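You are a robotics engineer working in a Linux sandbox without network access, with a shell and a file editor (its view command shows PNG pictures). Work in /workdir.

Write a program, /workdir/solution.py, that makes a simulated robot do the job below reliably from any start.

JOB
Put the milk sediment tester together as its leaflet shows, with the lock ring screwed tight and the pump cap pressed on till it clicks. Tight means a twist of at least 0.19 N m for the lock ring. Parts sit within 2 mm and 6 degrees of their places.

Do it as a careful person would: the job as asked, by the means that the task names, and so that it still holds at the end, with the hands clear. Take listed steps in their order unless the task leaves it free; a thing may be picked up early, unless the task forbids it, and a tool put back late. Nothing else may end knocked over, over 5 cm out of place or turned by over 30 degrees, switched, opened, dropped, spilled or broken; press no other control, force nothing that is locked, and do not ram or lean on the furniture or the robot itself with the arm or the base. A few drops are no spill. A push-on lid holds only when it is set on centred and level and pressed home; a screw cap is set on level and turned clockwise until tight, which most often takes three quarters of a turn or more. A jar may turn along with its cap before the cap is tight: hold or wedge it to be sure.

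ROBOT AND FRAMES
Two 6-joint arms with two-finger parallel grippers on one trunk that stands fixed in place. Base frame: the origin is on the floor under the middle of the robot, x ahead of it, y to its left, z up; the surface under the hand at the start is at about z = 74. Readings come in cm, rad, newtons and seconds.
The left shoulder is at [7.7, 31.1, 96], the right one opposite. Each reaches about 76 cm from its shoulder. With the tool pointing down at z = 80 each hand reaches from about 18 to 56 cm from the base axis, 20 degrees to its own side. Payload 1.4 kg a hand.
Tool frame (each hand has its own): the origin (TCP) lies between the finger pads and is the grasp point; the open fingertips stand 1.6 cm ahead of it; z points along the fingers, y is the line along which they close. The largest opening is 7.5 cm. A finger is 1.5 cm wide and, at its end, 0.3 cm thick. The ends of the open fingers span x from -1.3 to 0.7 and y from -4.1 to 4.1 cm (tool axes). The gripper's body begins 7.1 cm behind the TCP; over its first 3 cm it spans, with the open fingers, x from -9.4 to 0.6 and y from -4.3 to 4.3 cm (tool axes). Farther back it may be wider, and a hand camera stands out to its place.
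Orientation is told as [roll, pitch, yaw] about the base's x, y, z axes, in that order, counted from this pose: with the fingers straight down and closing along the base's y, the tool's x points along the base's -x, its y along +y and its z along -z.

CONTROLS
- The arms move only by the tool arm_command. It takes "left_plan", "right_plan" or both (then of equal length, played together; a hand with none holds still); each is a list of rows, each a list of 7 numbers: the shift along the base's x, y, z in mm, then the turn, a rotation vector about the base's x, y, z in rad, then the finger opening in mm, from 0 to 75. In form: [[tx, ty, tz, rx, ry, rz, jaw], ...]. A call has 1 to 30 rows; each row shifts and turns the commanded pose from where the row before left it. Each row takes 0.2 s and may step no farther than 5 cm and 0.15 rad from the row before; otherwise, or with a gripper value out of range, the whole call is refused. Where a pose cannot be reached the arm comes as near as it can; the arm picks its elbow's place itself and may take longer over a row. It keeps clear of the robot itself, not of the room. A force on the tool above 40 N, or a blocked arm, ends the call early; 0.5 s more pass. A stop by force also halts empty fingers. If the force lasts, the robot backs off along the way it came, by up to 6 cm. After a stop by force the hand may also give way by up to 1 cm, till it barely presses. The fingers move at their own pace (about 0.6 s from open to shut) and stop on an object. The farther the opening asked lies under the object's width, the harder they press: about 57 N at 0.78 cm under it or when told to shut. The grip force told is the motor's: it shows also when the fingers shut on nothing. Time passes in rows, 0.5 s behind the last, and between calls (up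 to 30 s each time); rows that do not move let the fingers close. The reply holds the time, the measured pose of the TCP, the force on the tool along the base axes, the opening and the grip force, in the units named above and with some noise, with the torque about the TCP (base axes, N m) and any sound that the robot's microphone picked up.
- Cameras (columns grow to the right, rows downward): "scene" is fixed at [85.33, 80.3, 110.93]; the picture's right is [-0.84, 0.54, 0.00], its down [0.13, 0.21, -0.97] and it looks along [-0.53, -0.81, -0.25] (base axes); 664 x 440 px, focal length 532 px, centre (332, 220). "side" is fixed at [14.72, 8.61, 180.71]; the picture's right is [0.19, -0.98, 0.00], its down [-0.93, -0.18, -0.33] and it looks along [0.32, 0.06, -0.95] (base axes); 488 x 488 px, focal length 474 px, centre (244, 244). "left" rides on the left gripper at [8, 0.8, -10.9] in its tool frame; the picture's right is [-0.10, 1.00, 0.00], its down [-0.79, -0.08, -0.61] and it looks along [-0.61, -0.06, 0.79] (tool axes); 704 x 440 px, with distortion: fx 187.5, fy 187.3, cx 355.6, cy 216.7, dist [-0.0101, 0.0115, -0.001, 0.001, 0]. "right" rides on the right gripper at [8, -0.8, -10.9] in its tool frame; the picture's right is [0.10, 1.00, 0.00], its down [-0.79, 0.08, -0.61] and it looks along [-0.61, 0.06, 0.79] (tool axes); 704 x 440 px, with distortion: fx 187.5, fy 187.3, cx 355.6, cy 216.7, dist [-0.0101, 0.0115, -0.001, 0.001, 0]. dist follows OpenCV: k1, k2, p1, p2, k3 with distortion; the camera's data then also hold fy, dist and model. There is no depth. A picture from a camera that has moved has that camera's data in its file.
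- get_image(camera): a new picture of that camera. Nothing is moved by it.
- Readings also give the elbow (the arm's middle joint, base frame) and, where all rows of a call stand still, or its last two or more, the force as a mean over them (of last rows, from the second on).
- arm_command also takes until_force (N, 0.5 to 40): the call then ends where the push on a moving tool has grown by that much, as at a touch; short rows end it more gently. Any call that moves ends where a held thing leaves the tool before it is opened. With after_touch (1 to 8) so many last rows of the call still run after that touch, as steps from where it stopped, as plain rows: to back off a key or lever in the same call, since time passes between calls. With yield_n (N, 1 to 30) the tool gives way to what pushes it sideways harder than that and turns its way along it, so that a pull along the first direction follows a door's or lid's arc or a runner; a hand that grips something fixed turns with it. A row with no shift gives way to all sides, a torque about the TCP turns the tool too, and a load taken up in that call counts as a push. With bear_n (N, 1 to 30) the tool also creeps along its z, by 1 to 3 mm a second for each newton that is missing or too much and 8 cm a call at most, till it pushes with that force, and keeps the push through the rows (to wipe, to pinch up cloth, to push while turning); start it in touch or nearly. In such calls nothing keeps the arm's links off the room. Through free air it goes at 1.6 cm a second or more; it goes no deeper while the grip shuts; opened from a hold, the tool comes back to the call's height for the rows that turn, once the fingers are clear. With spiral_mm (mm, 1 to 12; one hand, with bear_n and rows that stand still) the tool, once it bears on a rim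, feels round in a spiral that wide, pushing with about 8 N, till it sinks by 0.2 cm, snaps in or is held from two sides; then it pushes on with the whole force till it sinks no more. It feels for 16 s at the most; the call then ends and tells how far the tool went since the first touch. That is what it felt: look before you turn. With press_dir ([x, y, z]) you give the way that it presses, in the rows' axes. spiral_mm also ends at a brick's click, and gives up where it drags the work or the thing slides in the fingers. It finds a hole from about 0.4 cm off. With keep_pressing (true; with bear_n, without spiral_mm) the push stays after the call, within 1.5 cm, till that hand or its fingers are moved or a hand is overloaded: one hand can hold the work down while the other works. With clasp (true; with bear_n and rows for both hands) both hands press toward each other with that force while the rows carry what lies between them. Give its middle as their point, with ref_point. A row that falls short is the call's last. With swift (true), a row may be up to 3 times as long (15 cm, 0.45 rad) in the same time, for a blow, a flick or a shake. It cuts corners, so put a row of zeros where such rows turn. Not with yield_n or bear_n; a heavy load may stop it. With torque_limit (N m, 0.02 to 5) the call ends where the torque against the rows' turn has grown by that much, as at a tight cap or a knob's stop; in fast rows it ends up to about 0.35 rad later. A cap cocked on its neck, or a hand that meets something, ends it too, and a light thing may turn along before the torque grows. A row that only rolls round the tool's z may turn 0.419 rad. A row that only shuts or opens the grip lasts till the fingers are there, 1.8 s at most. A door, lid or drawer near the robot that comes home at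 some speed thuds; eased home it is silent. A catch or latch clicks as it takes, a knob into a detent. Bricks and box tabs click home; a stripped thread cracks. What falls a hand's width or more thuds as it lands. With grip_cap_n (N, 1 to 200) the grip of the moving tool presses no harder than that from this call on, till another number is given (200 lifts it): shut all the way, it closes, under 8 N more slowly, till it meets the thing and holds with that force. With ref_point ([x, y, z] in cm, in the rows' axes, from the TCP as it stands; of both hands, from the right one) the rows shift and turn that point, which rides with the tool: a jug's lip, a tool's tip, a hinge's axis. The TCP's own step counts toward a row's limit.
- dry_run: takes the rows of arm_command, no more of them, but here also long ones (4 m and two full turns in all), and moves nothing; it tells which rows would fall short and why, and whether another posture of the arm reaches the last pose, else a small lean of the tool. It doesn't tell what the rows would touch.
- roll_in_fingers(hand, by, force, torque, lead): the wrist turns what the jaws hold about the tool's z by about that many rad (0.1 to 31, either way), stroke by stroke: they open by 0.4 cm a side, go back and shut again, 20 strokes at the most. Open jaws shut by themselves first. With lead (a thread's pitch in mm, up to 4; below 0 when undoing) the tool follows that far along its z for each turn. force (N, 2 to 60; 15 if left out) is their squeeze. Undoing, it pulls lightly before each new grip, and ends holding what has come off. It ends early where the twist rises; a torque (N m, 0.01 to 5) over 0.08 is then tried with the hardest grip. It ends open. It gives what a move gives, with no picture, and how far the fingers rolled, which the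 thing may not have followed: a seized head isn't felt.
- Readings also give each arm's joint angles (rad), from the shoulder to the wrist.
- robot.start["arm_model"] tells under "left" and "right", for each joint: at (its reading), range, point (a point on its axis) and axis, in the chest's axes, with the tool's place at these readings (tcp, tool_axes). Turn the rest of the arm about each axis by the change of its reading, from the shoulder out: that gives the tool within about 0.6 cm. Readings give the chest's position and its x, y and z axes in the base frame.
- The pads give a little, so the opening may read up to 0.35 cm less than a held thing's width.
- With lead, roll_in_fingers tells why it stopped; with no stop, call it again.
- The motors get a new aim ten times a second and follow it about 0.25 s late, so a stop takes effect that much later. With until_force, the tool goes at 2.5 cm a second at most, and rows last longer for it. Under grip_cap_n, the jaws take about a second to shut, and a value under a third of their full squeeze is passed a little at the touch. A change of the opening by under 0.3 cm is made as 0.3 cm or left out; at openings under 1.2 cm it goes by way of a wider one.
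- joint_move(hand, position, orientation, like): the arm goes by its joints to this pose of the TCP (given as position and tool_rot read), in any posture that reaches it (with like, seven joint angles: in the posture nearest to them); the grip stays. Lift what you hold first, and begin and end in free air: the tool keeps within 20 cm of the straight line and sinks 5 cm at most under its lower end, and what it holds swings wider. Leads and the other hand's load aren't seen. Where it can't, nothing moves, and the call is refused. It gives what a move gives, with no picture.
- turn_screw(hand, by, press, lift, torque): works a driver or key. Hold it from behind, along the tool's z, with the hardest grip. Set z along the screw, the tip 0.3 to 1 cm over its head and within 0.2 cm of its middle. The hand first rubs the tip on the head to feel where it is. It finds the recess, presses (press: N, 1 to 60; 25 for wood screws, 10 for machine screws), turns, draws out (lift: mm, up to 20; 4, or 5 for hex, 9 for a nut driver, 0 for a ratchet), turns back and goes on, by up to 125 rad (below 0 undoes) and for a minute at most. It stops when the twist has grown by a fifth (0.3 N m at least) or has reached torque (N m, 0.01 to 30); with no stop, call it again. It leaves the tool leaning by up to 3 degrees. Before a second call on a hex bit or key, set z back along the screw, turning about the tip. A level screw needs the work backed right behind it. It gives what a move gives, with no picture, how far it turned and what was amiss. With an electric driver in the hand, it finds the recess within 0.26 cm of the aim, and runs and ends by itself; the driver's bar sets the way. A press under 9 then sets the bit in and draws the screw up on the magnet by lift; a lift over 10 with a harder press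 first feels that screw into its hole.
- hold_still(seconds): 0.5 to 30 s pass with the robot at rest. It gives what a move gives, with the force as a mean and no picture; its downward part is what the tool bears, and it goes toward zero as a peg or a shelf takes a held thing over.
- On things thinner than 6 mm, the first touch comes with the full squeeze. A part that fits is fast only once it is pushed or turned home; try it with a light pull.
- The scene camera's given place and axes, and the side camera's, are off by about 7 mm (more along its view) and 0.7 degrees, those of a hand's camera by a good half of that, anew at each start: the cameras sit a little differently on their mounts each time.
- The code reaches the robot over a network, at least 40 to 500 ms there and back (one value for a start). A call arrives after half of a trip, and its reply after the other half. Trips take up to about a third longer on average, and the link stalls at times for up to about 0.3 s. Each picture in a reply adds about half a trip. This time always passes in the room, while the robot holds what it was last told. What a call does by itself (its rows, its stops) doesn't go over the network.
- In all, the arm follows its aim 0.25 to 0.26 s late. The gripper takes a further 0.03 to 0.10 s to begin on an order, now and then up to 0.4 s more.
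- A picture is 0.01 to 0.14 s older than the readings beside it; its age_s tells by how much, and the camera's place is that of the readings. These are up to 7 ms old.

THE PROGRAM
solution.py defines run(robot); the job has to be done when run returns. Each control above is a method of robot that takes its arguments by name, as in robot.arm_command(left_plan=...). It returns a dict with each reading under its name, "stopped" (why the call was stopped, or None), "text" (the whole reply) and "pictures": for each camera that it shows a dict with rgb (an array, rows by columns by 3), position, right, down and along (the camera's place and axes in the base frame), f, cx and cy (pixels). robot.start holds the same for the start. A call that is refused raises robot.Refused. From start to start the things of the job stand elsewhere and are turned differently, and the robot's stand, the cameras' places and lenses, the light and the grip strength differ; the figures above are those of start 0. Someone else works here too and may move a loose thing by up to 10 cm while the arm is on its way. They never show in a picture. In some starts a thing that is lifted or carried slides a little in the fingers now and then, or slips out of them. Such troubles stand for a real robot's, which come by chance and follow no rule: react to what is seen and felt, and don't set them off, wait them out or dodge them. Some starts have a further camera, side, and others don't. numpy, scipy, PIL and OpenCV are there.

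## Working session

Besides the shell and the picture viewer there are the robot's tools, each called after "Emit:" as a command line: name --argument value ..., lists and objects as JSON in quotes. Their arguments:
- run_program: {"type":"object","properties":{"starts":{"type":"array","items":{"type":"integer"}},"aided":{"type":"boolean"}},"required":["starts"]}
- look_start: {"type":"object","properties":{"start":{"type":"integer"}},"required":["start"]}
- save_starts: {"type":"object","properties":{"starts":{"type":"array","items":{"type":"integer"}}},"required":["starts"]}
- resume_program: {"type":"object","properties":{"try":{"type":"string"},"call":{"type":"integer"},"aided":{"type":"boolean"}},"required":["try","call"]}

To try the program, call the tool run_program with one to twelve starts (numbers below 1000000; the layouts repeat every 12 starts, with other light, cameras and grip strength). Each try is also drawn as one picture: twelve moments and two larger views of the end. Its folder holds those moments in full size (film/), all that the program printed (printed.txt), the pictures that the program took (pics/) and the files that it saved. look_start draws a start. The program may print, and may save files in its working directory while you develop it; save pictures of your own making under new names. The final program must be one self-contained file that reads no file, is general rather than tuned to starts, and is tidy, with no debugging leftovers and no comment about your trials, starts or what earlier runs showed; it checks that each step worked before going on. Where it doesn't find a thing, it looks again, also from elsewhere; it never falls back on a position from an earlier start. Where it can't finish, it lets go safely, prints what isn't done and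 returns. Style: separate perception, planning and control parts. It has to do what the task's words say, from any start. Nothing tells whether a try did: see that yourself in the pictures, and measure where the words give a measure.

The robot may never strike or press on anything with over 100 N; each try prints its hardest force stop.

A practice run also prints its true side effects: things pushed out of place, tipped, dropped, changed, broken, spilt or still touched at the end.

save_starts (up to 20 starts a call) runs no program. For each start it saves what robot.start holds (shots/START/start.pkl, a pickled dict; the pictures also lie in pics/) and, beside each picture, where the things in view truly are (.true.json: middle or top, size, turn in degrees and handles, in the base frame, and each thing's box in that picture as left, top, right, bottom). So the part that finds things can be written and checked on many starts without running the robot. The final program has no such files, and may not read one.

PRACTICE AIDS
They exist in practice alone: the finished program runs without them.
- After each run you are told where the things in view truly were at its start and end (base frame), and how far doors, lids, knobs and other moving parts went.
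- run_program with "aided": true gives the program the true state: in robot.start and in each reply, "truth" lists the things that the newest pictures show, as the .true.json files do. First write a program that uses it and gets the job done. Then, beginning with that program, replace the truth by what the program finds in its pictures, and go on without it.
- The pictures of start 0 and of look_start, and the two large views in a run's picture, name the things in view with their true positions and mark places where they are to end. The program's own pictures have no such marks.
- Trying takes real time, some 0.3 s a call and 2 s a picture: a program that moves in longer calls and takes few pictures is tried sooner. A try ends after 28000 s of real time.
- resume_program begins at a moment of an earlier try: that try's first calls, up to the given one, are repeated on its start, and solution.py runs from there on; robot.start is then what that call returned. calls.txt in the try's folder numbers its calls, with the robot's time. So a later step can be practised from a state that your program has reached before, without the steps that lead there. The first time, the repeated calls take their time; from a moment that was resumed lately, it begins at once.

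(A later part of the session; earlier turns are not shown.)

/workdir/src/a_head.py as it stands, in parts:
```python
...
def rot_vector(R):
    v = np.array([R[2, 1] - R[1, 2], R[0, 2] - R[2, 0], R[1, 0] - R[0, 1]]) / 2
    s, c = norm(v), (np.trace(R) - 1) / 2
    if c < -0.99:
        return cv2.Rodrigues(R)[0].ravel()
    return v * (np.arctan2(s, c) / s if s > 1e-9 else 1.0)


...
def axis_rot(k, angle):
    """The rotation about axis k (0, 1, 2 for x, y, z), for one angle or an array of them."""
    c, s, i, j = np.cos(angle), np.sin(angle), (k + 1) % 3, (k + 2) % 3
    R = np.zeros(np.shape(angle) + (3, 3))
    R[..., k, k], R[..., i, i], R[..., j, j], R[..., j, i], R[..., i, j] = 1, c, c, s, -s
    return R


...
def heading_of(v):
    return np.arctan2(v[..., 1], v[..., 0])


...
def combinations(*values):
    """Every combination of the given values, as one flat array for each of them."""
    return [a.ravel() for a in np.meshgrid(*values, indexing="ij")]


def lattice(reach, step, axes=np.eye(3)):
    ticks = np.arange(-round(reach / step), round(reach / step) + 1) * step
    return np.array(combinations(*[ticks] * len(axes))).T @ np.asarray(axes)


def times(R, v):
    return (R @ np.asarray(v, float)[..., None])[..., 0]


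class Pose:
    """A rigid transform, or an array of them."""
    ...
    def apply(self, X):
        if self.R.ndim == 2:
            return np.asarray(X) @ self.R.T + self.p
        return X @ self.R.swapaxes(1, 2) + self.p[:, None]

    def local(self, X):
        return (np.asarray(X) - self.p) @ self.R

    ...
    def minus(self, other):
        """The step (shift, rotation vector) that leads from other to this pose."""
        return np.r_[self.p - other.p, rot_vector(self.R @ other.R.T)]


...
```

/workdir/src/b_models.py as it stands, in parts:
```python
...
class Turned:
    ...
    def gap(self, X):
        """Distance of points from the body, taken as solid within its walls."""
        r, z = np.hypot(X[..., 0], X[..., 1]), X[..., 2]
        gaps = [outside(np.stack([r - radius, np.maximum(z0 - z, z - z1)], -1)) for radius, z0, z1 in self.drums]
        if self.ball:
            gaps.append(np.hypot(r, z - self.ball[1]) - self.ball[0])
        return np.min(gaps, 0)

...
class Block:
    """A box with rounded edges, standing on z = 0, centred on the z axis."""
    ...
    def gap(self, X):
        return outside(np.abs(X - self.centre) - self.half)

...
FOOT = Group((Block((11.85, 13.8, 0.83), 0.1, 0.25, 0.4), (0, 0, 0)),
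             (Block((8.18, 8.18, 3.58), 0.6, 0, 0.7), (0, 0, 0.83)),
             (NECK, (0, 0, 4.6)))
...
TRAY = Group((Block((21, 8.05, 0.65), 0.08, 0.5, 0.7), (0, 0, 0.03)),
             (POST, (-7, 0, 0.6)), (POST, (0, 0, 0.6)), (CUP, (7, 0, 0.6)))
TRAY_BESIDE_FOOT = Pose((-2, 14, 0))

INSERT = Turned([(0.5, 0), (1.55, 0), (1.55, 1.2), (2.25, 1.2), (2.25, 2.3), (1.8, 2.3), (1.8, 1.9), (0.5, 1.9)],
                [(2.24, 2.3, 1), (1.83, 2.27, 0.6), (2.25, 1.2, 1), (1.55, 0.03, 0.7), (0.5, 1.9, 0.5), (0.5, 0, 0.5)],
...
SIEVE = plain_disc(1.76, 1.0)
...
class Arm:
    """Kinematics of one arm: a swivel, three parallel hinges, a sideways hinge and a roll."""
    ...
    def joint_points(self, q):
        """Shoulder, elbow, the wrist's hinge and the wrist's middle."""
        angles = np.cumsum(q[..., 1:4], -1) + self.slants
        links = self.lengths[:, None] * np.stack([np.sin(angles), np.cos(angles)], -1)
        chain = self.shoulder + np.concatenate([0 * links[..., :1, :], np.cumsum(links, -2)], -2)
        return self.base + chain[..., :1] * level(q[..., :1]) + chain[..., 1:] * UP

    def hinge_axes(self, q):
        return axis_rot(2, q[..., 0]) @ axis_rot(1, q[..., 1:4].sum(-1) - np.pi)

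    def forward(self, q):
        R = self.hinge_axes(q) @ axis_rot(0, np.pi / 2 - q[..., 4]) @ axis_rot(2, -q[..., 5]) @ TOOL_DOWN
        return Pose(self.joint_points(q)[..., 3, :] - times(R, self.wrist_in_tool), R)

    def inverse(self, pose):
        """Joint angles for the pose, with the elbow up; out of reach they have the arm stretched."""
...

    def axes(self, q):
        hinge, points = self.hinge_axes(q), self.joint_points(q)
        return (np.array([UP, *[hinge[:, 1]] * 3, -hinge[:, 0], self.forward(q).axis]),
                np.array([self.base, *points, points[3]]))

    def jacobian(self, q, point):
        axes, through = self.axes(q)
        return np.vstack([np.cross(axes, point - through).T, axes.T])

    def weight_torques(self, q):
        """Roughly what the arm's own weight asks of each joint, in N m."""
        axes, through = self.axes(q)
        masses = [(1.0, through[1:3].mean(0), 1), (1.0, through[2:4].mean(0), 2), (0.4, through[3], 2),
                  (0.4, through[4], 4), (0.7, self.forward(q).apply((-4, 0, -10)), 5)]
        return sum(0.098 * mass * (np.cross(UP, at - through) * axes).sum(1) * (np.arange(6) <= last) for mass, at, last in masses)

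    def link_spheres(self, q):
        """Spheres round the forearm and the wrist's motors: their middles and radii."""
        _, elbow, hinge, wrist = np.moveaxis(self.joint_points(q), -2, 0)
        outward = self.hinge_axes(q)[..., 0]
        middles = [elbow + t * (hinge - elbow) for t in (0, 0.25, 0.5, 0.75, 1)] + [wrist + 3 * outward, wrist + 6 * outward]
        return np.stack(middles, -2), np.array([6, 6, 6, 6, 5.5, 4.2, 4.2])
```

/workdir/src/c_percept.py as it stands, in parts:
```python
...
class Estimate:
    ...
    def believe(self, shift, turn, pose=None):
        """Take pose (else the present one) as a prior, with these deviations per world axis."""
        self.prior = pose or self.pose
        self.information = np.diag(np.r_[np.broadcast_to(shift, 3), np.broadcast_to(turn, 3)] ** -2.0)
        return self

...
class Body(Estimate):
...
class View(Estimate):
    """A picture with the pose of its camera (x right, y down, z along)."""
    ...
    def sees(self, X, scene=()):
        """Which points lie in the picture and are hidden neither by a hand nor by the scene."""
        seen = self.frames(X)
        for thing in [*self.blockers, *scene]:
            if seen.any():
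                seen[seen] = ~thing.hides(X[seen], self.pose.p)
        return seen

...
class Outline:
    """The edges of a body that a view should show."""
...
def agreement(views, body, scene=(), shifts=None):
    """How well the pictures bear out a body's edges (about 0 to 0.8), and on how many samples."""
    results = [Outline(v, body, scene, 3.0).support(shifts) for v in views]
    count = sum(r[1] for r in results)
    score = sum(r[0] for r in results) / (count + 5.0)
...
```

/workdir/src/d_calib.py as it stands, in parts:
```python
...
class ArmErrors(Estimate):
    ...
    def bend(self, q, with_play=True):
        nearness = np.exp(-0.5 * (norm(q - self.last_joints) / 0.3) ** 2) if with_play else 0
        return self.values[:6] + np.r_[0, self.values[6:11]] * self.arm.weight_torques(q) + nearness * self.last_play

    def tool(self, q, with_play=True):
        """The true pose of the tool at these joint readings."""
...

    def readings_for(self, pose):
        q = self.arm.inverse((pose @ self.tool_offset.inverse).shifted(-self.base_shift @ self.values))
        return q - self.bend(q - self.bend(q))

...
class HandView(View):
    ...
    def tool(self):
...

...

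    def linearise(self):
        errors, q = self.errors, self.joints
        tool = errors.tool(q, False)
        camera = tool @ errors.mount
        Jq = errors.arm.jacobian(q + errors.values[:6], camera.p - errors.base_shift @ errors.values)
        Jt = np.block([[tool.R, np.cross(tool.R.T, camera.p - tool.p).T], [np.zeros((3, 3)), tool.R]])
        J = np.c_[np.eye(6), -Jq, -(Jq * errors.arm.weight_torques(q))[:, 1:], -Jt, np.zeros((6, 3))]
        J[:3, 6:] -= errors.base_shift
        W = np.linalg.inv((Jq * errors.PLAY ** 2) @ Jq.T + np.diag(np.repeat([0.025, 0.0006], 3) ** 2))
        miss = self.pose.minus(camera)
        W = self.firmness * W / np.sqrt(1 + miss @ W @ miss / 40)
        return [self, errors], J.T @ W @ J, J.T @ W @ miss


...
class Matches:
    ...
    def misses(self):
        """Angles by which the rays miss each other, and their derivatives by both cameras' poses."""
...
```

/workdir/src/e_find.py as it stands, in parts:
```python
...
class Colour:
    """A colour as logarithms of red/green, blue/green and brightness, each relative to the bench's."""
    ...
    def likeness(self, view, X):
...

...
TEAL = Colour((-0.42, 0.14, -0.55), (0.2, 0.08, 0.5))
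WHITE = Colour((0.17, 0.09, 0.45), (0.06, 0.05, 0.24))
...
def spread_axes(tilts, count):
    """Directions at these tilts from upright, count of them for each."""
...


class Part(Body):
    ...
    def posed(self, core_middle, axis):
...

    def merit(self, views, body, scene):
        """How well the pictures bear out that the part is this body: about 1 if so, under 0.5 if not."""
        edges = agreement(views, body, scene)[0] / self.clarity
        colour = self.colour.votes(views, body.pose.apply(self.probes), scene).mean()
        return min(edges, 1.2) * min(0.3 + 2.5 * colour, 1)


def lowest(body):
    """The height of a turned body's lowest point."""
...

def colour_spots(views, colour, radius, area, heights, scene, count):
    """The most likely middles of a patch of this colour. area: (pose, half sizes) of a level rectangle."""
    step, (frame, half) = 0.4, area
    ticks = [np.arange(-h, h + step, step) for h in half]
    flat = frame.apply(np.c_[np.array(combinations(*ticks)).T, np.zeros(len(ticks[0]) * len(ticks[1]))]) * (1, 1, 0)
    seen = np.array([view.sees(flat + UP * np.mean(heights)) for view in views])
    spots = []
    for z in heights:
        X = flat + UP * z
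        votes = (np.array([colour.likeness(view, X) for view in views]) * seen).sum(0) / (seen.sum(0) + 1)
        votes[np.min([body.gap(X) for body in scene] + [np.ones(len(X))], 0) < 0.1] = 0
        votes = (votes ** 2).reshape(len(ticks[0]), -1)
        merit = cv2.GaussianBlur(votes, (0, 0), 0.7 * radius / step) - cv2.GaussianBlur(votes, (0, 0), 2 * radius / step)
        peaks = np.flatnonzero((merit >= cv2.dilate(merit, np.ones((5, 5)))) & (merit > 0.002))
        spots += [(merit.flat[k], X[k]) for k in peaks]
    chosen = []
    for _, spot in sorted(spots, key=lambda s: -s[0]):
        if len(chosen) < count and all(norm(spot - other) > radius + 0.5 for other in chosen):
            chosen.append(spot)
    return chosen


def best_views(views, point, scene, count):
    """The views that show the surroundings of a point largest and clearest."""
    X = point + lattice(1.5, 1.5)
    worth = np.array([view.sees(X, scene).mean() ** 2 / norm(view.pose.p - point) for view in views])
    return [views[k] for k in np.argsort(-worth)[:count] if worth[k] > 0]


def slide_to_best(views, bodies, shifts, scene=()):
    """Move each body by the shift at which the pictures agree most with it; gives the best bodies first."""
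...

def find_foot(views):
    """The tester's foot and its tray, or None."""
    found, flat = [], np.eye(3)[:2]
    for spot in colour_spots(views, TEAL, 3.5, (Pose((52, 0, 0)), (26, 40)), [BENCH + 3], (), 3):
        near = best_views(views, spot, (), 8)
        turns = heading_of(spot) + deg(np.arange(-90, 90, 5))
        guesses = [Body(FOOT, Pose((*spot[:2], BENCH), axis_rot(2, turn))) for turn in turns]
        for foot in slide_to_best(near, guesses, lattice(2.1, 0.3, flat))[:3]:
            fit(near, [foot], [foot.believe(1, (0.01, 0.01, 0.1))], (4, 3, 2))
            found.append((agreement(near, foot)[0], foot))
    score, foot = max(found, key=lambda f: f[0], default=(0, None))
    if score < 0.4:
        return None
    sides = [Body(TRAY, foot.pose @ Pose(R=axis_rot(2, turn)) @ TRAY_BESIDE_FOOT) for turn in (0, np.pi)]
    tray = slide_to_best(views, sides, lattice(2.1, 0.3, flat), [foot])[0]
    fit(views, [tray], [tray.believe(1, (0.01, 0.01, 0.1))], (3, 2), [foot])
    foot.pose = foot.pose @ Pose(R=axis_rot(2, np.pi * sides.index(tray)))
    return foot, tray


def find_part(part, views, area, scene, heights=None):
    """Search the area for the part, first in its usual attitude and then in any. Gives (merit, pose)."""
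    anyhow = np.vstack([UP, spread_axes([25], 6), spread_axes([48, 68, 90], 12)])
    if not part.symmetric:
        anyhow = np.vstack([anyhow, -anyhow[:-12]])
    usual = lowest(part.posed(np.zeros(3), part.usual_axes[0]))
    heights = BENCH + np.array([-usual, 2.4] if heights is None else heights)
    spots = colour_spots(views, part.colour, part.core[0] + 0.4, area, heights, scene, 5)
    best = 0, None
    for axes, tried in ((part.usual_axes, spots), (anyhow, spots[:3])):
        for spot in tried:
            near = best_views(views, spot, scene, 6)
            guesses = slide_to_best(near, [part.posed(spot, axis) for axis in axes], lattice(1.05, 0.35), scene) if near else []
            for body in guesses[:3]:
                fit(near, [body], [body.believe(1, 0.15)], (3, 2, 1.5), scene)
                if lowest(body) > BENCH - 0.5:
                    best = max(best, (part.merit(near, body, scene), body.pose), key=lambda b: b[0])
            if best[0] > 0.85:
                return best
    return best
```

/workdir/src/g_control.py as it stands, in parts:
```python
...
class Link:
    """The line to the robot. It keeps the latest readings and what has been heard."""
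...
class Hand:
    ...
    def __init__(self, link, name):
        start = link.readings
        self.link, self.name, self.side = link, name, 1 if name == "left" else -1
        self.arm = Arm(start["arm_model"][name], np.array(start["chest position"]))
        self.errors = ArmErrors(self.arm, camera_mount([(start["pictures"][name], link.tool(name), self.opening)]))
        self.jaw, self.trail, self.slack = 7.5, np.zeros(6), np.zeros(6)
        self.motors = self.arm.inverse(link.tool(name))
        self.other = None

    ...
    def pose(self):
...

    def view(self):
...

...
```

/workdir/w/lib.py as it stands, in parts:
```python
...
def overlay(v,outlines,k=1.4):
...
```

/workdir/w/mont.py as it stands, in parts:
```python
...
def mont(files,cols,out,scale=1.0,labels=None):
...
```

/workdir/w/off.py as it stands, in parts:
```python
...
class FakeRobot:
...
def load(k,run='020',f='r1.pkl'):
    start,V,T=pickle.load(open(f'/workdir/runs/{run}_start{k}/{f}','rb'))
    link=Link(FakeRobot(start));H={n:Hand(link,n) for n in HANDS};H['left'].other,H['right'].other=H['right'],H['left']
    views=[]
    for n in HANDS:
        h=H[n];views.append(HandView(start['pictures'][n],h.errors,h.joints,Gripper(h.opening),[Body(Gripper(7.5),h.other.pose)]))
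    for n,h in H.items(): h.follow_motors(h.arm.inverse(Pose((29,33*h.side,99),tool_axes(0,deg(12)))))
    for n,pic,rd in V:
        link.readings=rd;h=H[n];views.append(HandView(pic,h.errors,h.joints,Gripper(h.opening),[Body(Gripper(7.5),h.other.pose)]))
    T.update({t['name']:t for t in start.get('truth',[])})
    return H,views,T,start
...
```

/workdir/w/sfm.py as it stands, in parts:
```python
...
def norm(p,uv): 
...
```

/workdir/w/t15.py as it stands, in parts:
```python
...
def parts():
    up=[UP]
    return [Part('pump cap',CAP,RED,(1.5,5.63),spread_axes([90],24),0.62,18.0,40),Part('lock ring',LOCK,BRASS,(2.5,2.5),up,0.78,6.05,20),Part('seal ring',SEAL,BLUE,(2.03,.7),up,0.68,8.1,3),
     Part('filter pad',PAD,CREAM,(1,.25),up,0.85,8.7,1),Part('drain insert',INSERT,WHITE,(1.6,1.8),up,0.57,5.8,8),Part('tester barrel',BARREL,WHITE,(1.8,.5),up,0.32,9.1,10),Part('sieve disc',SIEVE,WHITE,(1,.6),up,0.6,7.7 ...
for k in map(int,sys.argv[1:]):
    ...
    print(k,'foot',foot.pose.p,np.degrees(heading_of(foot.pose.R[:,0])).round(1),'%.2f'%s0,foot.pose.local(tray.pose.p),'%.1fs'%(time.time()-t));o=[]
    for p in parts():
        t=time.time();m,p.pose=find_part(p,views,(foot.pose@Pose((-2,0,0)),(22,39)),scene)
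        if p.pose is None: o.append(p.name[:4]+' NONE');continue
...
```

View /workdir/w/a.png

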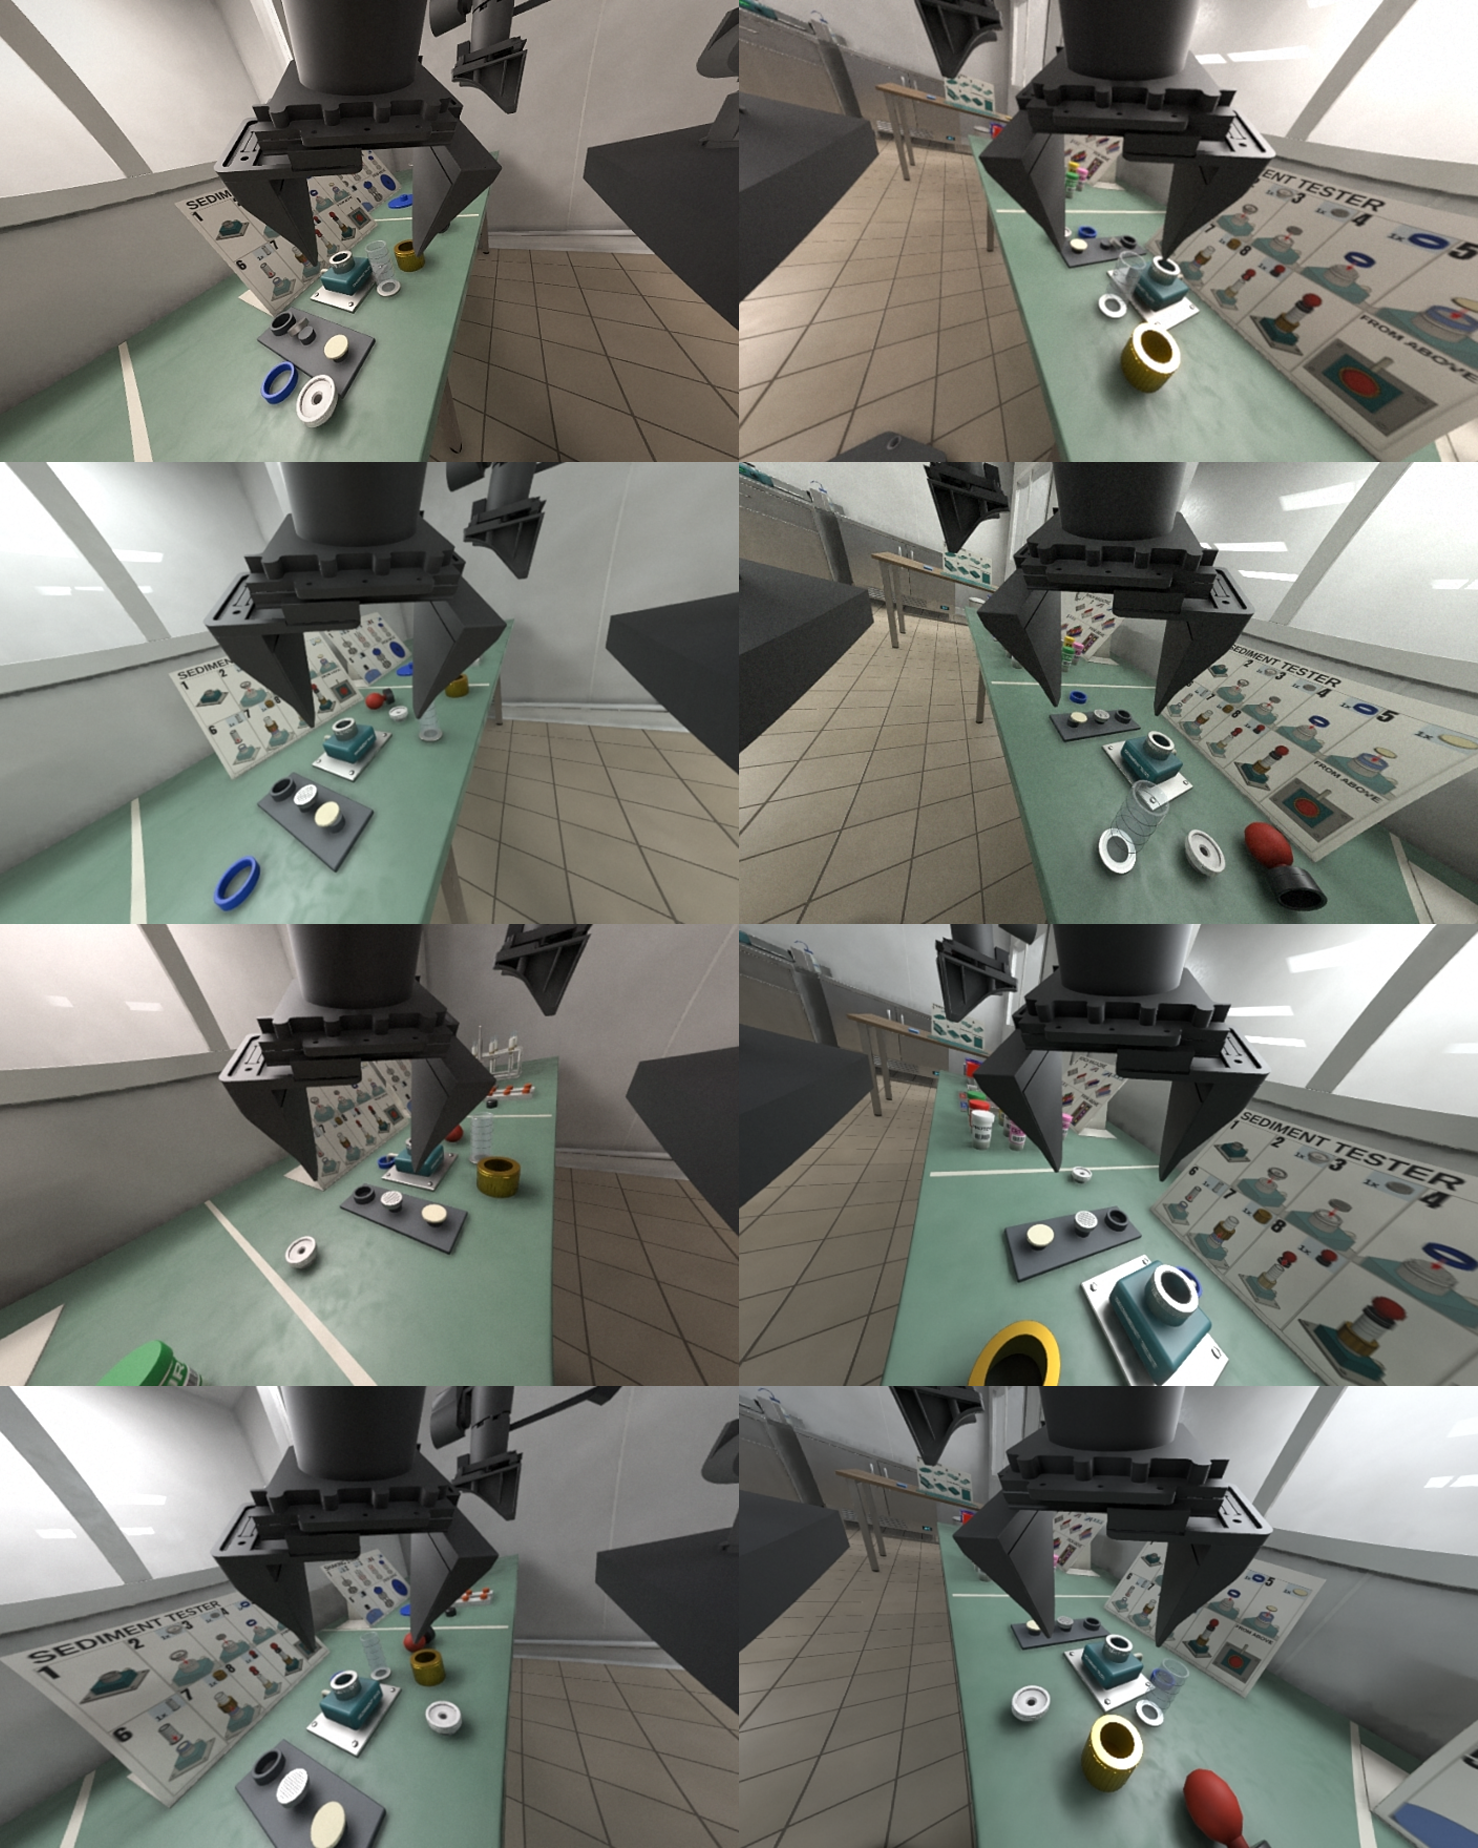

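```bash
cd /workdir; python - <<'E'
s=open('src/d_calib.py').read()
s=s.replace('''    def linearise(self):
        miss, J = self.misses()''','''    def points(self):
        """Where the spots are, as far as their rays cross clearly."""
        a, b = (rays @ view.pose.R.T for rays, view in zip(self.rays, self.views))
        across = np.cross(a, b)
        depth = (np.cross(self.views[1].pose.p - self.views[0].pose.p, b) * across).sum(1) / ((across ** 2).sum(1) + 1e-9)
        return (self.views[0].pose.p + depth[:, None] * a)[(norm(across, axis=1) > 0.08) & (np.abs(self.misses()[0]) < 0.004)]

    def linearise(self):
        miss, J = self.misses()''')
open('src/d_calib.py','w').write(s)
s=open('src/e_find.py').read()
i=s.index('def colour_spots');j=s.index('def best_views')
s=s[:i]+'''def colour_spots(views, colour, radius, area, heights, scene, count):
    """The likeliest middles of a circle of this colour. area: (pose, half sizes) of a level rectangle."""
    step, (frame, half) = 0.3, area
    ticks = [np.arange(-h, h + step, step) for h in half]
    flat = frame.apply(np.array(combinations(*ticks, [0.0])).T) * (1, 1, 0)
    seen = np.array([view.sees(flat + UP * np.mean(heights)) for view in views])
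    r = step * np.hypot(*np.meshgrid(*[np.arange(-18, 19)] * 2))
    circle, round_it = (np.exp(-0.5 * ((r - at) / 0.3) ** 2) for at in (radius, radius + 1.7))
    spots = []
    for z in heights:
        X = flat + UP * z
        votes = (np.array([colour.likeness(view, X) for view in views]) * seen).sum(0) / (seen.sum(0) + 1)
        merit = cv2.filter2D((votes ** 2).reshape(len(ticks[0]), -1), -1, circle / circle.sum() - 1.5 * round_it / round_it.sum())
        peaks = np.flatnonzero((merit >= cv2.dilate(merit, np.ones((5, 5)))) & (merit > 0.003))
        spots += [(merit.flat[k], X[k]) for k in peaks]
    chosen = []
    for _, spot in sorted(spots, key=lambda s: -s[0]):
        if len(chosen) < count and all(norm(spot - other) > 1.8 for other in chosen) and all(b.gap(spot) > 0.1 for b in scene):
            chosen.append(spot)
    return chosen


'''+s[j:]
i=s.index('def find_foot')
s=s[:i]+'''def find_foot(views):
    """The tester's foot and its tray, or None."""
    flat = np.eye(3)[:2]
    for spot in colour_spots(views, TEAL, 3.2, (Pose((52, 0, 0)), (26, 40)), [BENCH + 3.5], (), 4):
        near = best_views(views, spot, (), 8)
        turns = heading_of(spot) + deg(np.arange(-90, 90, 5))
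        guesses = [Body(FOOT, Pose((*spot[:2], BENCH), axis_rot(2, turn))) for turn in turns]
        guesses = slide_to_best(near, guesses, lattice(2.1, 0.3, flat))[:3]
        for foot in guesses:
            fit(near, [foot], [foot.believe(1, (0.01, 0.01, 0.1))], (4, 3, 2))
        foot = max(guesses, key=lambda guess: agreement(near, guess)[0])
        if agreement(near, foot)[0] > 0.4:
            sides = [Body(TRAY, foot.pose @ Pose(R=axis_rot(2, turn)) @ TRAY_BESIDE_FOOT) for turn in (0, np.pi)]
            tray = slide_to_best(views, sides, lattice(2.1, 0.3, flat), [foot])[0]
            fit(views, [tray], [tray.believe(1, (0.01, 0.01, 0.1))], (3, 2), [foot])
            foot.pose = foot.pose @ Pose(R=axis_rot(2, np.pi * sides.index(tray)))
            return foot, tray
    return None


def find_leaflet(points, foot):
    """The board that leans behind the foot, from spots on its print, with the space behind it. Or None."""
    P = foot.pose.local(points)
    P = P[(P[:, 0] > 6) & (P[:, 0] < 45) & (np.abs(P[:, 1]) < 45) & (P[:, 2] > 1) & (P[:, 2] < 32)]
    turns, leans = combinations(deg(np.arange(-30, 31, 1.5)), deg(np.arange(0, 50, 1.5)))
    axes = axis_rot(2, turns) @ axis_rot(1, leans)
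    counts = np.array([np.convolve(np.histogram(P @ R[:, 0], 250, (0, 50))[0], np.ones(3), "same") for R in axes])
    k, depth = np.unravel_index(counts.argmax(), counts.shape)
    on = P @ axes[k]
    on = on[np.abs(on[:, 0] - 0.2 * (depth + 0.5)) < 0.5]
    if len(on) < 30:
        return None
    left, right = np.percentile(on[:, 1], (2, 98))
    depth = np.median(on[:, 0])
    board = Block((8, max(right - left + 6, 2 * LEAFLET_WIDTH - (right - left) - 6), 32), 0.1, 0)
    return Body(board, foot.pose @ Pose(R=axes[k]) @ Pose((depth + 4, (left + right) / 2, depth * np.tan(leans[k]) - 1)))


def find_part(part, views, area, scene, hints=(), heights=()):
    """Search the area for the part, first in its usual attitude and then in any. Gives (merit, pose)."""
    anyhow = np.vstack([UP, spread_axes([25], 6), spread_axes([48, 68, 90], 12)])
    if not part.symmetric:
        anyhow = np.vstack([anyhow, -anyhow[:-12]])
    usual = -lowest(part.posed(np.zeros(3), part.usual_axes[0]))
    spots = colour_spots(views, part.colour, part.core[0], area, BENCH + np.array([usual, 2.5, *heights]), scene, 8)
    best = 0, None
    for axes, tried in ((part.usual_axes, spots), (anyhow, [*hints, *spots[:3]])):
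        for spot in tried:
            near = best_views(views, spot, scene, 6)
            guesses = slide_to_best(near, [part.posed(spot, axis) for axis in axes], lattice(1.05, 0.35), scene) if near else []
            for body in guesses[:3]:
                fit(near, [body], [body.believe(1, 0.15)], (3, 2, 1.5), scene)
                if lowest(body) > BENCH - 0.5 and all(other.gap(body.pose.apply(UP * body.shape.height / 2)) > 0 for other in scene):
                    best = max(best, (part.merit(near, body, scene), body.pose), key=lambda b: b[0])
            if best[0] > 0.8:
                return best
    return best
'''
s=s.replace('''CREAM =''','''GLASSY = Colour((0.15, 0.09, 0.3), (0.06, 0.05, 0.3))
CREAM =''')
s=s.replace('''        return min(edges, 1.2) * min(0.3 + 2.5 * colour, 1)''','''        return min(edges, 1.2) * (1 if self.shape is SIEVE else min(0.3 + 2.5 * colour, 1))  # the sieve mirrors the room''')
open('src/e_find.py','w').write(s)
s=open('src/b_models.py').read()
s=s.replace('TRAY_BESIDE_FOOT = Pose((-2, 14, 0))\n','TRAY_BESIDE_FOOT = Pose((-2, 14, 0))\nLEAFLET_WIDTH = 44\n')
open('src/b_models.py','w').write(s)
s=open('w/t15.py').read()
s=s.replace("BARREL,WHITE","BARREL,GLASSY").replace("    for p in parts():","    lf=find_leaflet(np.vstack([m.points() for m in M]),foot);print('   leaflet',foot.pose.local(lf.pose.apply([-4,0,1])),lf.shape.half*2,np.degrees(rot_vector(foot.pose.R.T@lf.pose.R)));scene.append(lf)\n    for p in parts():")
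s=s.replace("(22,39)),scene)","(20,38)),scene,tray.pose.apply([(x,0,2.2) for x in (2,-2,0,3.5,-3.5)]) if p.shape is SIEVE else ())")
s+="    o=[Outline(v,b,[]) for v in views for b in scene];ims=[overlay(views[j],o,1.05) for j in (4,10)];mont(ims,2,f'cache/l{k}.png')\n"
open('w/t15.py','w').write(s)
E
cd w; export OMP_NUM_THREADS=1 OPENBLAS_NUM_THREADS=1; python t15.py 0 2 4 6 8 10 > o1.txt & python t15.py 1 3 5 7 9 11 > o2.txt; wait; cat o1.txt o2.txt
```

```text
0 foot [50.72 -1.54 73.99] -45.0 0.71 [-1.95 13.99  0.01] 6.3s
   leaflet [16.52  4.75 -0.  ] [ 8.   46.47 32.  ] [ 0.39 30.   -1.47]
   pump 1.16 [-2 -1  0] t89/89 1.9s | lock 1.08 [-1 -1  0] t0/0 1.1s | seal 1.12 [-1 -2  0] t1/0 1.1s | filt 0.98 [-1 -2 -1] t3/0 1.0s | drai 1.05 [-1 -1 -1] t0/0 1.1s | test 1.02 [ 0 -1  2] t0/0 1.4s | siev 0.91 [-1 -2 -1] t1/0 1.1s
2 foot [51.94 -4.97 73.96] 0.1 0.60 [-1.94 13.99  0.08] 9.8s
   leaflet [14.1  -6.64  0.  ] [ 8.   45.99 32.  ] [-0.79 29.99  2.93]
   pump 0.93 [-2 -1  2] t86/89 2.0s | lock 1.08 [-1  1  1] t1/0 1.0s | seal 1.06 [-1  1  0] t0/0 1.0s | filt 1.03 [ 0  0 -1] t1/0 1.1s | drai 1.20 [0 0 0] t0/0 1.1s | test 0.80 [286  66  25] t29/0 14.0s | siev 0.78 [ 130 -196  -15] t31/49 9.4s
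4 foot [51.88 -9.97 73.95] 0.1 0.67 [-1.96 13.99  0.1 ] 6.4s
   leaflet [ 20.1  -12.51  -0.  ] [ 8.   66.49 32.  ] [ 0.39 30.   -1.47]
   pump 1.04 [-3  1  0] t88/89 1.8s | lock 1.05 [-2  1  1] t0/0 1.1s | seal 1.10 [-1  0  0] t0/0 1.1s | filt 1.02 [-1  0 -1] t2/0 1.1s | drai 1.12 [0 0 0] t2/0 1.1s | test 1.20 [-1  1  1] t0/0 2.1s | siev 1.09 [-1  0  0] t2/0 1.1s
6 foot [ 46.89 -14.94  73.95] -0.0 0.70 [-1.97 13.98  0.09] 5.6s
   leaflet [16.15 -5.09  0.  ] [ 8.   44.08 32.  ] [-0. 30. -0.]
   pump 1.04 [-1  1  0] t88/89 1.6s | lock 1.04 [0 1 0] t0/0 1.0s | seal 0.84 [-2  0  0] t1/0 1.0s | filt 1.05 [-1  0  0] t0/0 1.1s | drai 0.99 [0 0 0] t1/0 1.1s | test 1.15 [0 1 1] t0/0 1.9s | siev 1.15 [0 0 0] t2/0 1.0s
8 foot [56.87 -5.11 73.95] -0.3 0.62 [-1.97 13.97  0.1 ] 6.0s
   leaflet [ 9.59 -7.24  0.  ] [ 8.   44.28 32.  ] [ 0.39 30.   -1.47]
   pump 1.11 [-2  0  0] t89/89 2.1s | lock 1.01 [-1 -1  1] t1/0 1.1s | seal 1.04 [ 0 -2  0] t0/0 1.1s | filt 0.96 [ 0 -1 -1] t1/0 1.1s | drai 1.12 [-1 -1  1] t0/0 1.0s | test 1.20 [ 0 -1  1] t0/0 1.3s | siev 0.65 [-3 -1 -4] t11/29 8.7s
10 foot [51.85 -0.06 73.95] -0.2 0.71 [-1.93 13.94  0.11] 6.3s
   leaflet [20.4  -6.13  0.  ] [ 8.   46.21 32.  ] [ 1.57 29.97 -5.86]
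   pump 1.06 [-1  1  0] t89/89 2.0s | lock 1.06 [-3  1  0] t0/0 1.2s | seal 1.07 [ 0 -1  0] t0/0 1.1s | filt 1.03 [-1  0 -1] t4/0 1.1s | drai 1.20 [0 0 1] t0/0 1.2s | test 0.71 [-302  -69   17] t1/0 14.0s | siev 0.89 [-3 -2  3] t9/49 1.2s
1 foot [51.84 -9.98 73.96] 0.2 0.70 [-1.88 13.94  0.07] 6.3s
   leaflet [20.94  6.01  0.  ] [ 8.  44.3 32. ] [-2.75 29.92 10.26]
   pump 1.19 [-1  1  1] t86/89 1.9s | lock 1.06 [-1  0  1] t0/0 1.2s | seal 1.07 [-1  0 -1] t1/0 1.1s | filt 1.04 [-1 -1 -1] t2/0 1.1s | drai 1.10 [-2  0  0] t2/0 1.2s | test 0.96 [-3  2  4] t0/0 1.6s | siev 0.74 [-2 -1  1] t37/31 8.3s
3 foot [56.98 -4.86 73.95] -0.2 0.70 [-2.   13.97  0.1 ] 9.4s
   leaflet [18.93 -2.8  -0.  ] [ 8.  44.5 32. ] [  3.14  29.89 -11.72]
   pump 1.00 [0 2 0] t89/89 1.7s | lock 1.05 [0 2 0] t0/0 1.1s | seal 1.08 [0 1 0] t0/0 1.2s | filt 1.02 [ 0  1 -1] t1/0 1.2s | drai 1.05 [0 2 0] t0/0 1.2s | test 1.13 [0 1 1] t0/0 1.5s | siev 1.02 [0 1 0] t2/0 1.2s
5 foot [ 51.96 -10.    73.95] 0.1 0.70 [-1.98 13.99  0.11] 6.3s
   leaflet [ 17.18 -13.78   0.  ] [ 8.   57.19 32.  ] [-1.96 29.96  7.33]
   pump 1.02 [0 1 1] t89/89 1.9s | lock 1.06 [0 0 1] t0/0 1.2s | seal 1.08 [-1  0  0] t0/0 1.1s | filt 1.01 [ 0  0 -1] t0/0 1.2s | drai 0.92 [ 0  1 -1] t0/0 1.1s | test 0.98 [-1  1  1] t0/0 1.4s | siev 1.09 [0 0 0] t2/0 1.1s
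7 foot [ 51.84 -10.    73.97] -0.0 0.72 [-1.92 13.94  0.07] 6.3s
   leaflet [18.4  -6.42 -0.  ] [ 8.   44.56 32.  ] [-1.96 29.96  7.33]
   pump 1.20 [-2  0  1] t86/89 1.9s | lock 1.03 [-2 -1  0] t0/0 1.0s | seal 1.11 [-1  0  0] t1/0 1.1s | filt 1.03 [-1  0 -1] t2/0 1.1s | drai 0.99 [ 0 -1 -1] t0/0 1.1s | test 1.05 [-1  0  2] t0/0 1.5s | siev 1.09 [-1 -1  0] t2/0 1.1s
9 foot [51.9  -0.1  73.94] -0.2 0.73 [-1.99 13.99  0.13] 5.1s
   leaflet [20.3   3.66 -0.  ] [ 8.   44.37 32.  ] [-3.14 29.89 11.72]
   pump 0.98 [-1  0 -1] t88/89 1.9s | lock 1.07 [-1  0  0] t0/0 1.1s | seal 0.82 [-3 -1  0] t1/0 1.1s | filt 1.01 [ 0 -1 -1] t1/0 1.1s | drai 1.20 [ 0 -1  1] t1/0 1.2s | test 1.20 [-1  0  1] t0/0 1.5s | siev 1.08 [ 0 -2  0] t2/0 1.2s
11 foot [51.92 -9.93 73.95] 0.1 0.65 [-1.92 13.93  0.1 ] 6.7s
   leaflet [20.04 -2.01  0.  ] [ 8.   44.45 32.  ] [ 1.18 29.98 -4.4 ]
   pump 0.91 [ 0  1 -1] t88/89 1.7s | lock 1.00 [-2  0  0] t0/0 1.1s | seal 1.08 [0 0 0] t0/0 1.0s | filt 1.05 [-1  0  0] t1/0 1.0s | drai 1.11 [0 1 0] t2/0 1.0s | test 1.04 [0 1 1] t0/0 1.8s | siev 1.12 [-4  1  3] t14/48 1.2s
```

```bash
cd /workdir; python - <<'E'
s=open('src/b_models.py').read()
i=s.index('    def axes(self, q):');j=s.index('    def link_spheres')
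s=s[:i]+'''    def axes(self, q):
        """The joints' axes and a point on each."""
        hinge, points = self.hinge_axes(q), self.joint_points(q)
        axes = np.stack([UP + 0 * hinge[..., 0], *[hinge[..., 1]] * 3, -hinge[..., 0], self.forward(q).axis], -2)
        return axes, np.concatenate([self.base + 0 * points[..., :1, :], points, points[..., 3:, :]], -2)

    def jacobian(self, q, point):
        axes, through = self.axes(q)
        return np.vstack([np.cross(axes, point - through).T, axes.T])

    def weight_torques(self, q):
        """Roughly what the arm's own weight asks of each joint, in N m."""
        (axes, at), tool = self.axes(q), self.forward(q)
        masses = [(1.0, at[..., 1:3, :].mean(-2), 1), (1.0, at[..., 2:4, :].mean(-2), 2), (0.4, at[..., 3, :], 2),
                  (0.4, at[..., 4, :], 4), (0.7, tool.p + times(tool.R, (-4, 0, -10)), 5)]
        return sum(0.098 * mass * (np.cross(UP, middle[..., None, :] - at) * axes).sum(-1) * (np.arange(6) <= last)
                   for mass, middle, last in masses)

'''+s[j:]
open('src/b_models.py','w').write(s)
s=open('src/d_calib.py').read()
s=s.replace("nearness = np.exp(-0.5 * (norm(q - self.last_joints) / 0.3) ** 2) if with_play else 0","nearness = np.exp(-0.5 * (norm(q - self.last_joints, axis=-1, keepdims=True) / 0.3) ** 2) if with_play else 0")
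s=s.replace("return q - self.bend(q - self.bend(q))","return q - self.bend(q - self.bend(q - self.values[:6]))")
open('src/d_calib.py','w').write(s)
E
cd w; python - <<'E'
from off import *
start,V,T=pickle.load(open('/workdir/runs/020_start3/r1.pkl','rb'))
l=Link(FakeRobot(start));a=Arm(start['arm_model']['right'],np.array(start['chest position']));print(np.degrees(a.limits).T)
print({k:v for k,v in V[0][1].items() if k!='rgb'})
nom={n:l.tool(n).inverse@View(start['pictures'][n]).pose for n in HANDS}
for n,p,r in V:
    l.readings=r;print((View(p).pose@nom[n].inverse).minus(l.tool(n))*np.repeat([10,57.3],3),end=' ')
print(start.keys())
E
cat mech.py | head -80
```

```text
[[-148.  -88.    2.  -88.    2. -118.]
 [ 173.  118.  175.   88.  178.  118.]]
{'position': array([ 21.56,  27.11, 105.42]), 'right': array([-0.16,  0.99,  0.01]), 'down': array([0.67, 0.1 , 0.74]), 'along': array([ 0.73,  0.13, -0.67]), 'f': 187.5, 'cx': 355.6, 'cy': 216.7, 'fy': 187.3, 'dist': array([-0.01,  0.01, -0.  ,  0.  ,  0.  ]), 'model': 'radial', 'age_s': 0.031}
[ 0.15 -0.26 -0.49  0.04  0.04 -0.  ] [ 0.1  -0.01 -0.17 -0.02 -0.06  0.05] [ 0.01  0.06 -0.32  0.02 -0.05  0.11] [ 0.32 -0.11 -0.08  0.01 -0.05  0.1 ] [ 0.02 -0.05 -0.   -0.09 -0.04  0.05] [-0.13 -0.15 -0.08 -0.01  0.    0.07] [-0.07 -0.1  -0.09  0.   -0.01  0.06] [ 0.5  -0.09 -0.6   0.03 -0.02  0.07] [-0.11  0.16  0.12 -0.03 -0.09  0.06] [ 0.28 -0.14 -0.06  0.03  0.01  0.03] [ 0.8  -0.5  -0.4  -0.    0.02  0.02] [ 0.62 -0.15 -0.55 -0.03 -0.03  0.04] dict_keys(['stopped', 'text', 'time', 'left_position', 'left_tool_rot', 'left_wrist_force', 'left_ft_torque', 'left_opening', 'left_finger_force', 'left_joint angles', 'left_elbow', 'right_position', 'right_tool_rot', 'right_wrist_force', 'right_ft_torque', 'right_opening', 'right_finger_force',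 'right_joint angles', 'right_elbow', 'chest position', 'chest axes', 'truth', 'pictures', 'arm_model'])
import sys; sys.path.insert(0,'/workdir/w')
from dev import *
D=np.radians
OFF={'right':(np.array([-.2,-.18,-.3]),rv(D([.3,-.1,.4]))),'left':(np.array([0,.7,-.88]),rv(D([2.2,1.5,-1.8])))}
BASE=np.array([52.0,-10.0])
class M(Dev):
    def go(s,h,p,R,**k): return s.goto(h,np.array(p)-OFF[h][0],OFF[h][1].T@R,**k)
    def now(s,h):
        p,R=s.pose(h);return p+OFF[h][0],OFF[h][1]@R
    def see(s,h,n,tag=''):
        s.shot(h,tag or n);t=s.truth[n];return np.array([*t['centre']]),t
    def shift(s,h,d,n=1,**k):
        return s.rows(h,[[*(np.array(d)*10/n),0,0,0,s.jaw[h]]]*n,**k)
    def pick(s,h,n,cz,tilt,dy,w,cap,out=0.3,shut=0):
        for hgt in (11,5,5,2.5):
            c,_=s.see(h,n); y=s.radial(h,c)+D(dy); R=tool(y,D(tilt)); c[2]=cz
            p=c-out*np.array([np.cos(y),np.sin(y),0])-R@[.6,0,1.6]
            s.go(h,p+[0,0,hgt],R,jaw=min(75,w+20),joint=hgt>10)
        s.go(h,p,R,step=.7);s.still();s.shift(h,p-s.now(h)[0]);s.still();s.shot(h,n+' pre')
        s.rows(h,[[0,0,0,0,0,0,shut]]*3,grip_cap_n=cap);s.jaw[h]=shut;r=s.still(1)
        print(n,'grip',r[h+'_opening'],r[h+'_finger_force'],s.now(h)[0]-p)
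        s.shift(h,[0,0,3],3);s.shift(h,[0,0,10],4);s.still();c,t=s.see(h,n);print(' up',c,t['tilt'],s.r[h+'_opening'])
    def over(s,h,n,z,tilt,dy=0,xy=BASE,high=4):
        c,t=s.see(h,n);p,R=s.now(h);o=R.T@(c-p);R=tool(s.radial(h,xy)+D(dy),D(tilt));g=np.r_[xy,z]
        s.go(h,g+[0,0,high]-R@o,R,joint=True);s.go(h,g-R@o,R,step=1)
        s.servo(h,n,g)
    def servo(s,h,n,g):
        for k in range(7):
            s.still();c,t=s.see(h,n);e=g-c
            if np.abs(e[:2]).max()<.04 and abs(e[2])<.15: break
            s.shift(h,e*.9)
        print(' servo',k,c,t['tilt'])
    def down(s,h,n,dz,st=.2):
        for k in range(int(round(dz/st))):
            s.shift(h,[0,0,-st]);s.still();c,t=s.see(h,n);print('  dn',c,t['tilt'],s.pose(h)[0],s.r[h+'_mean force'],s.r[h+'_opening'])
    def release(s,h,n,w):
        s.jaw[h]=w;s.rows(h,[[0,0,0,0,0,0,w]]);s.still();s.shift(h,[0,0,6],4);s.still();c,t=s.see(h,n,n+' placed');print(' placed',c,t['tilt'],t['foot_top_z'])
```

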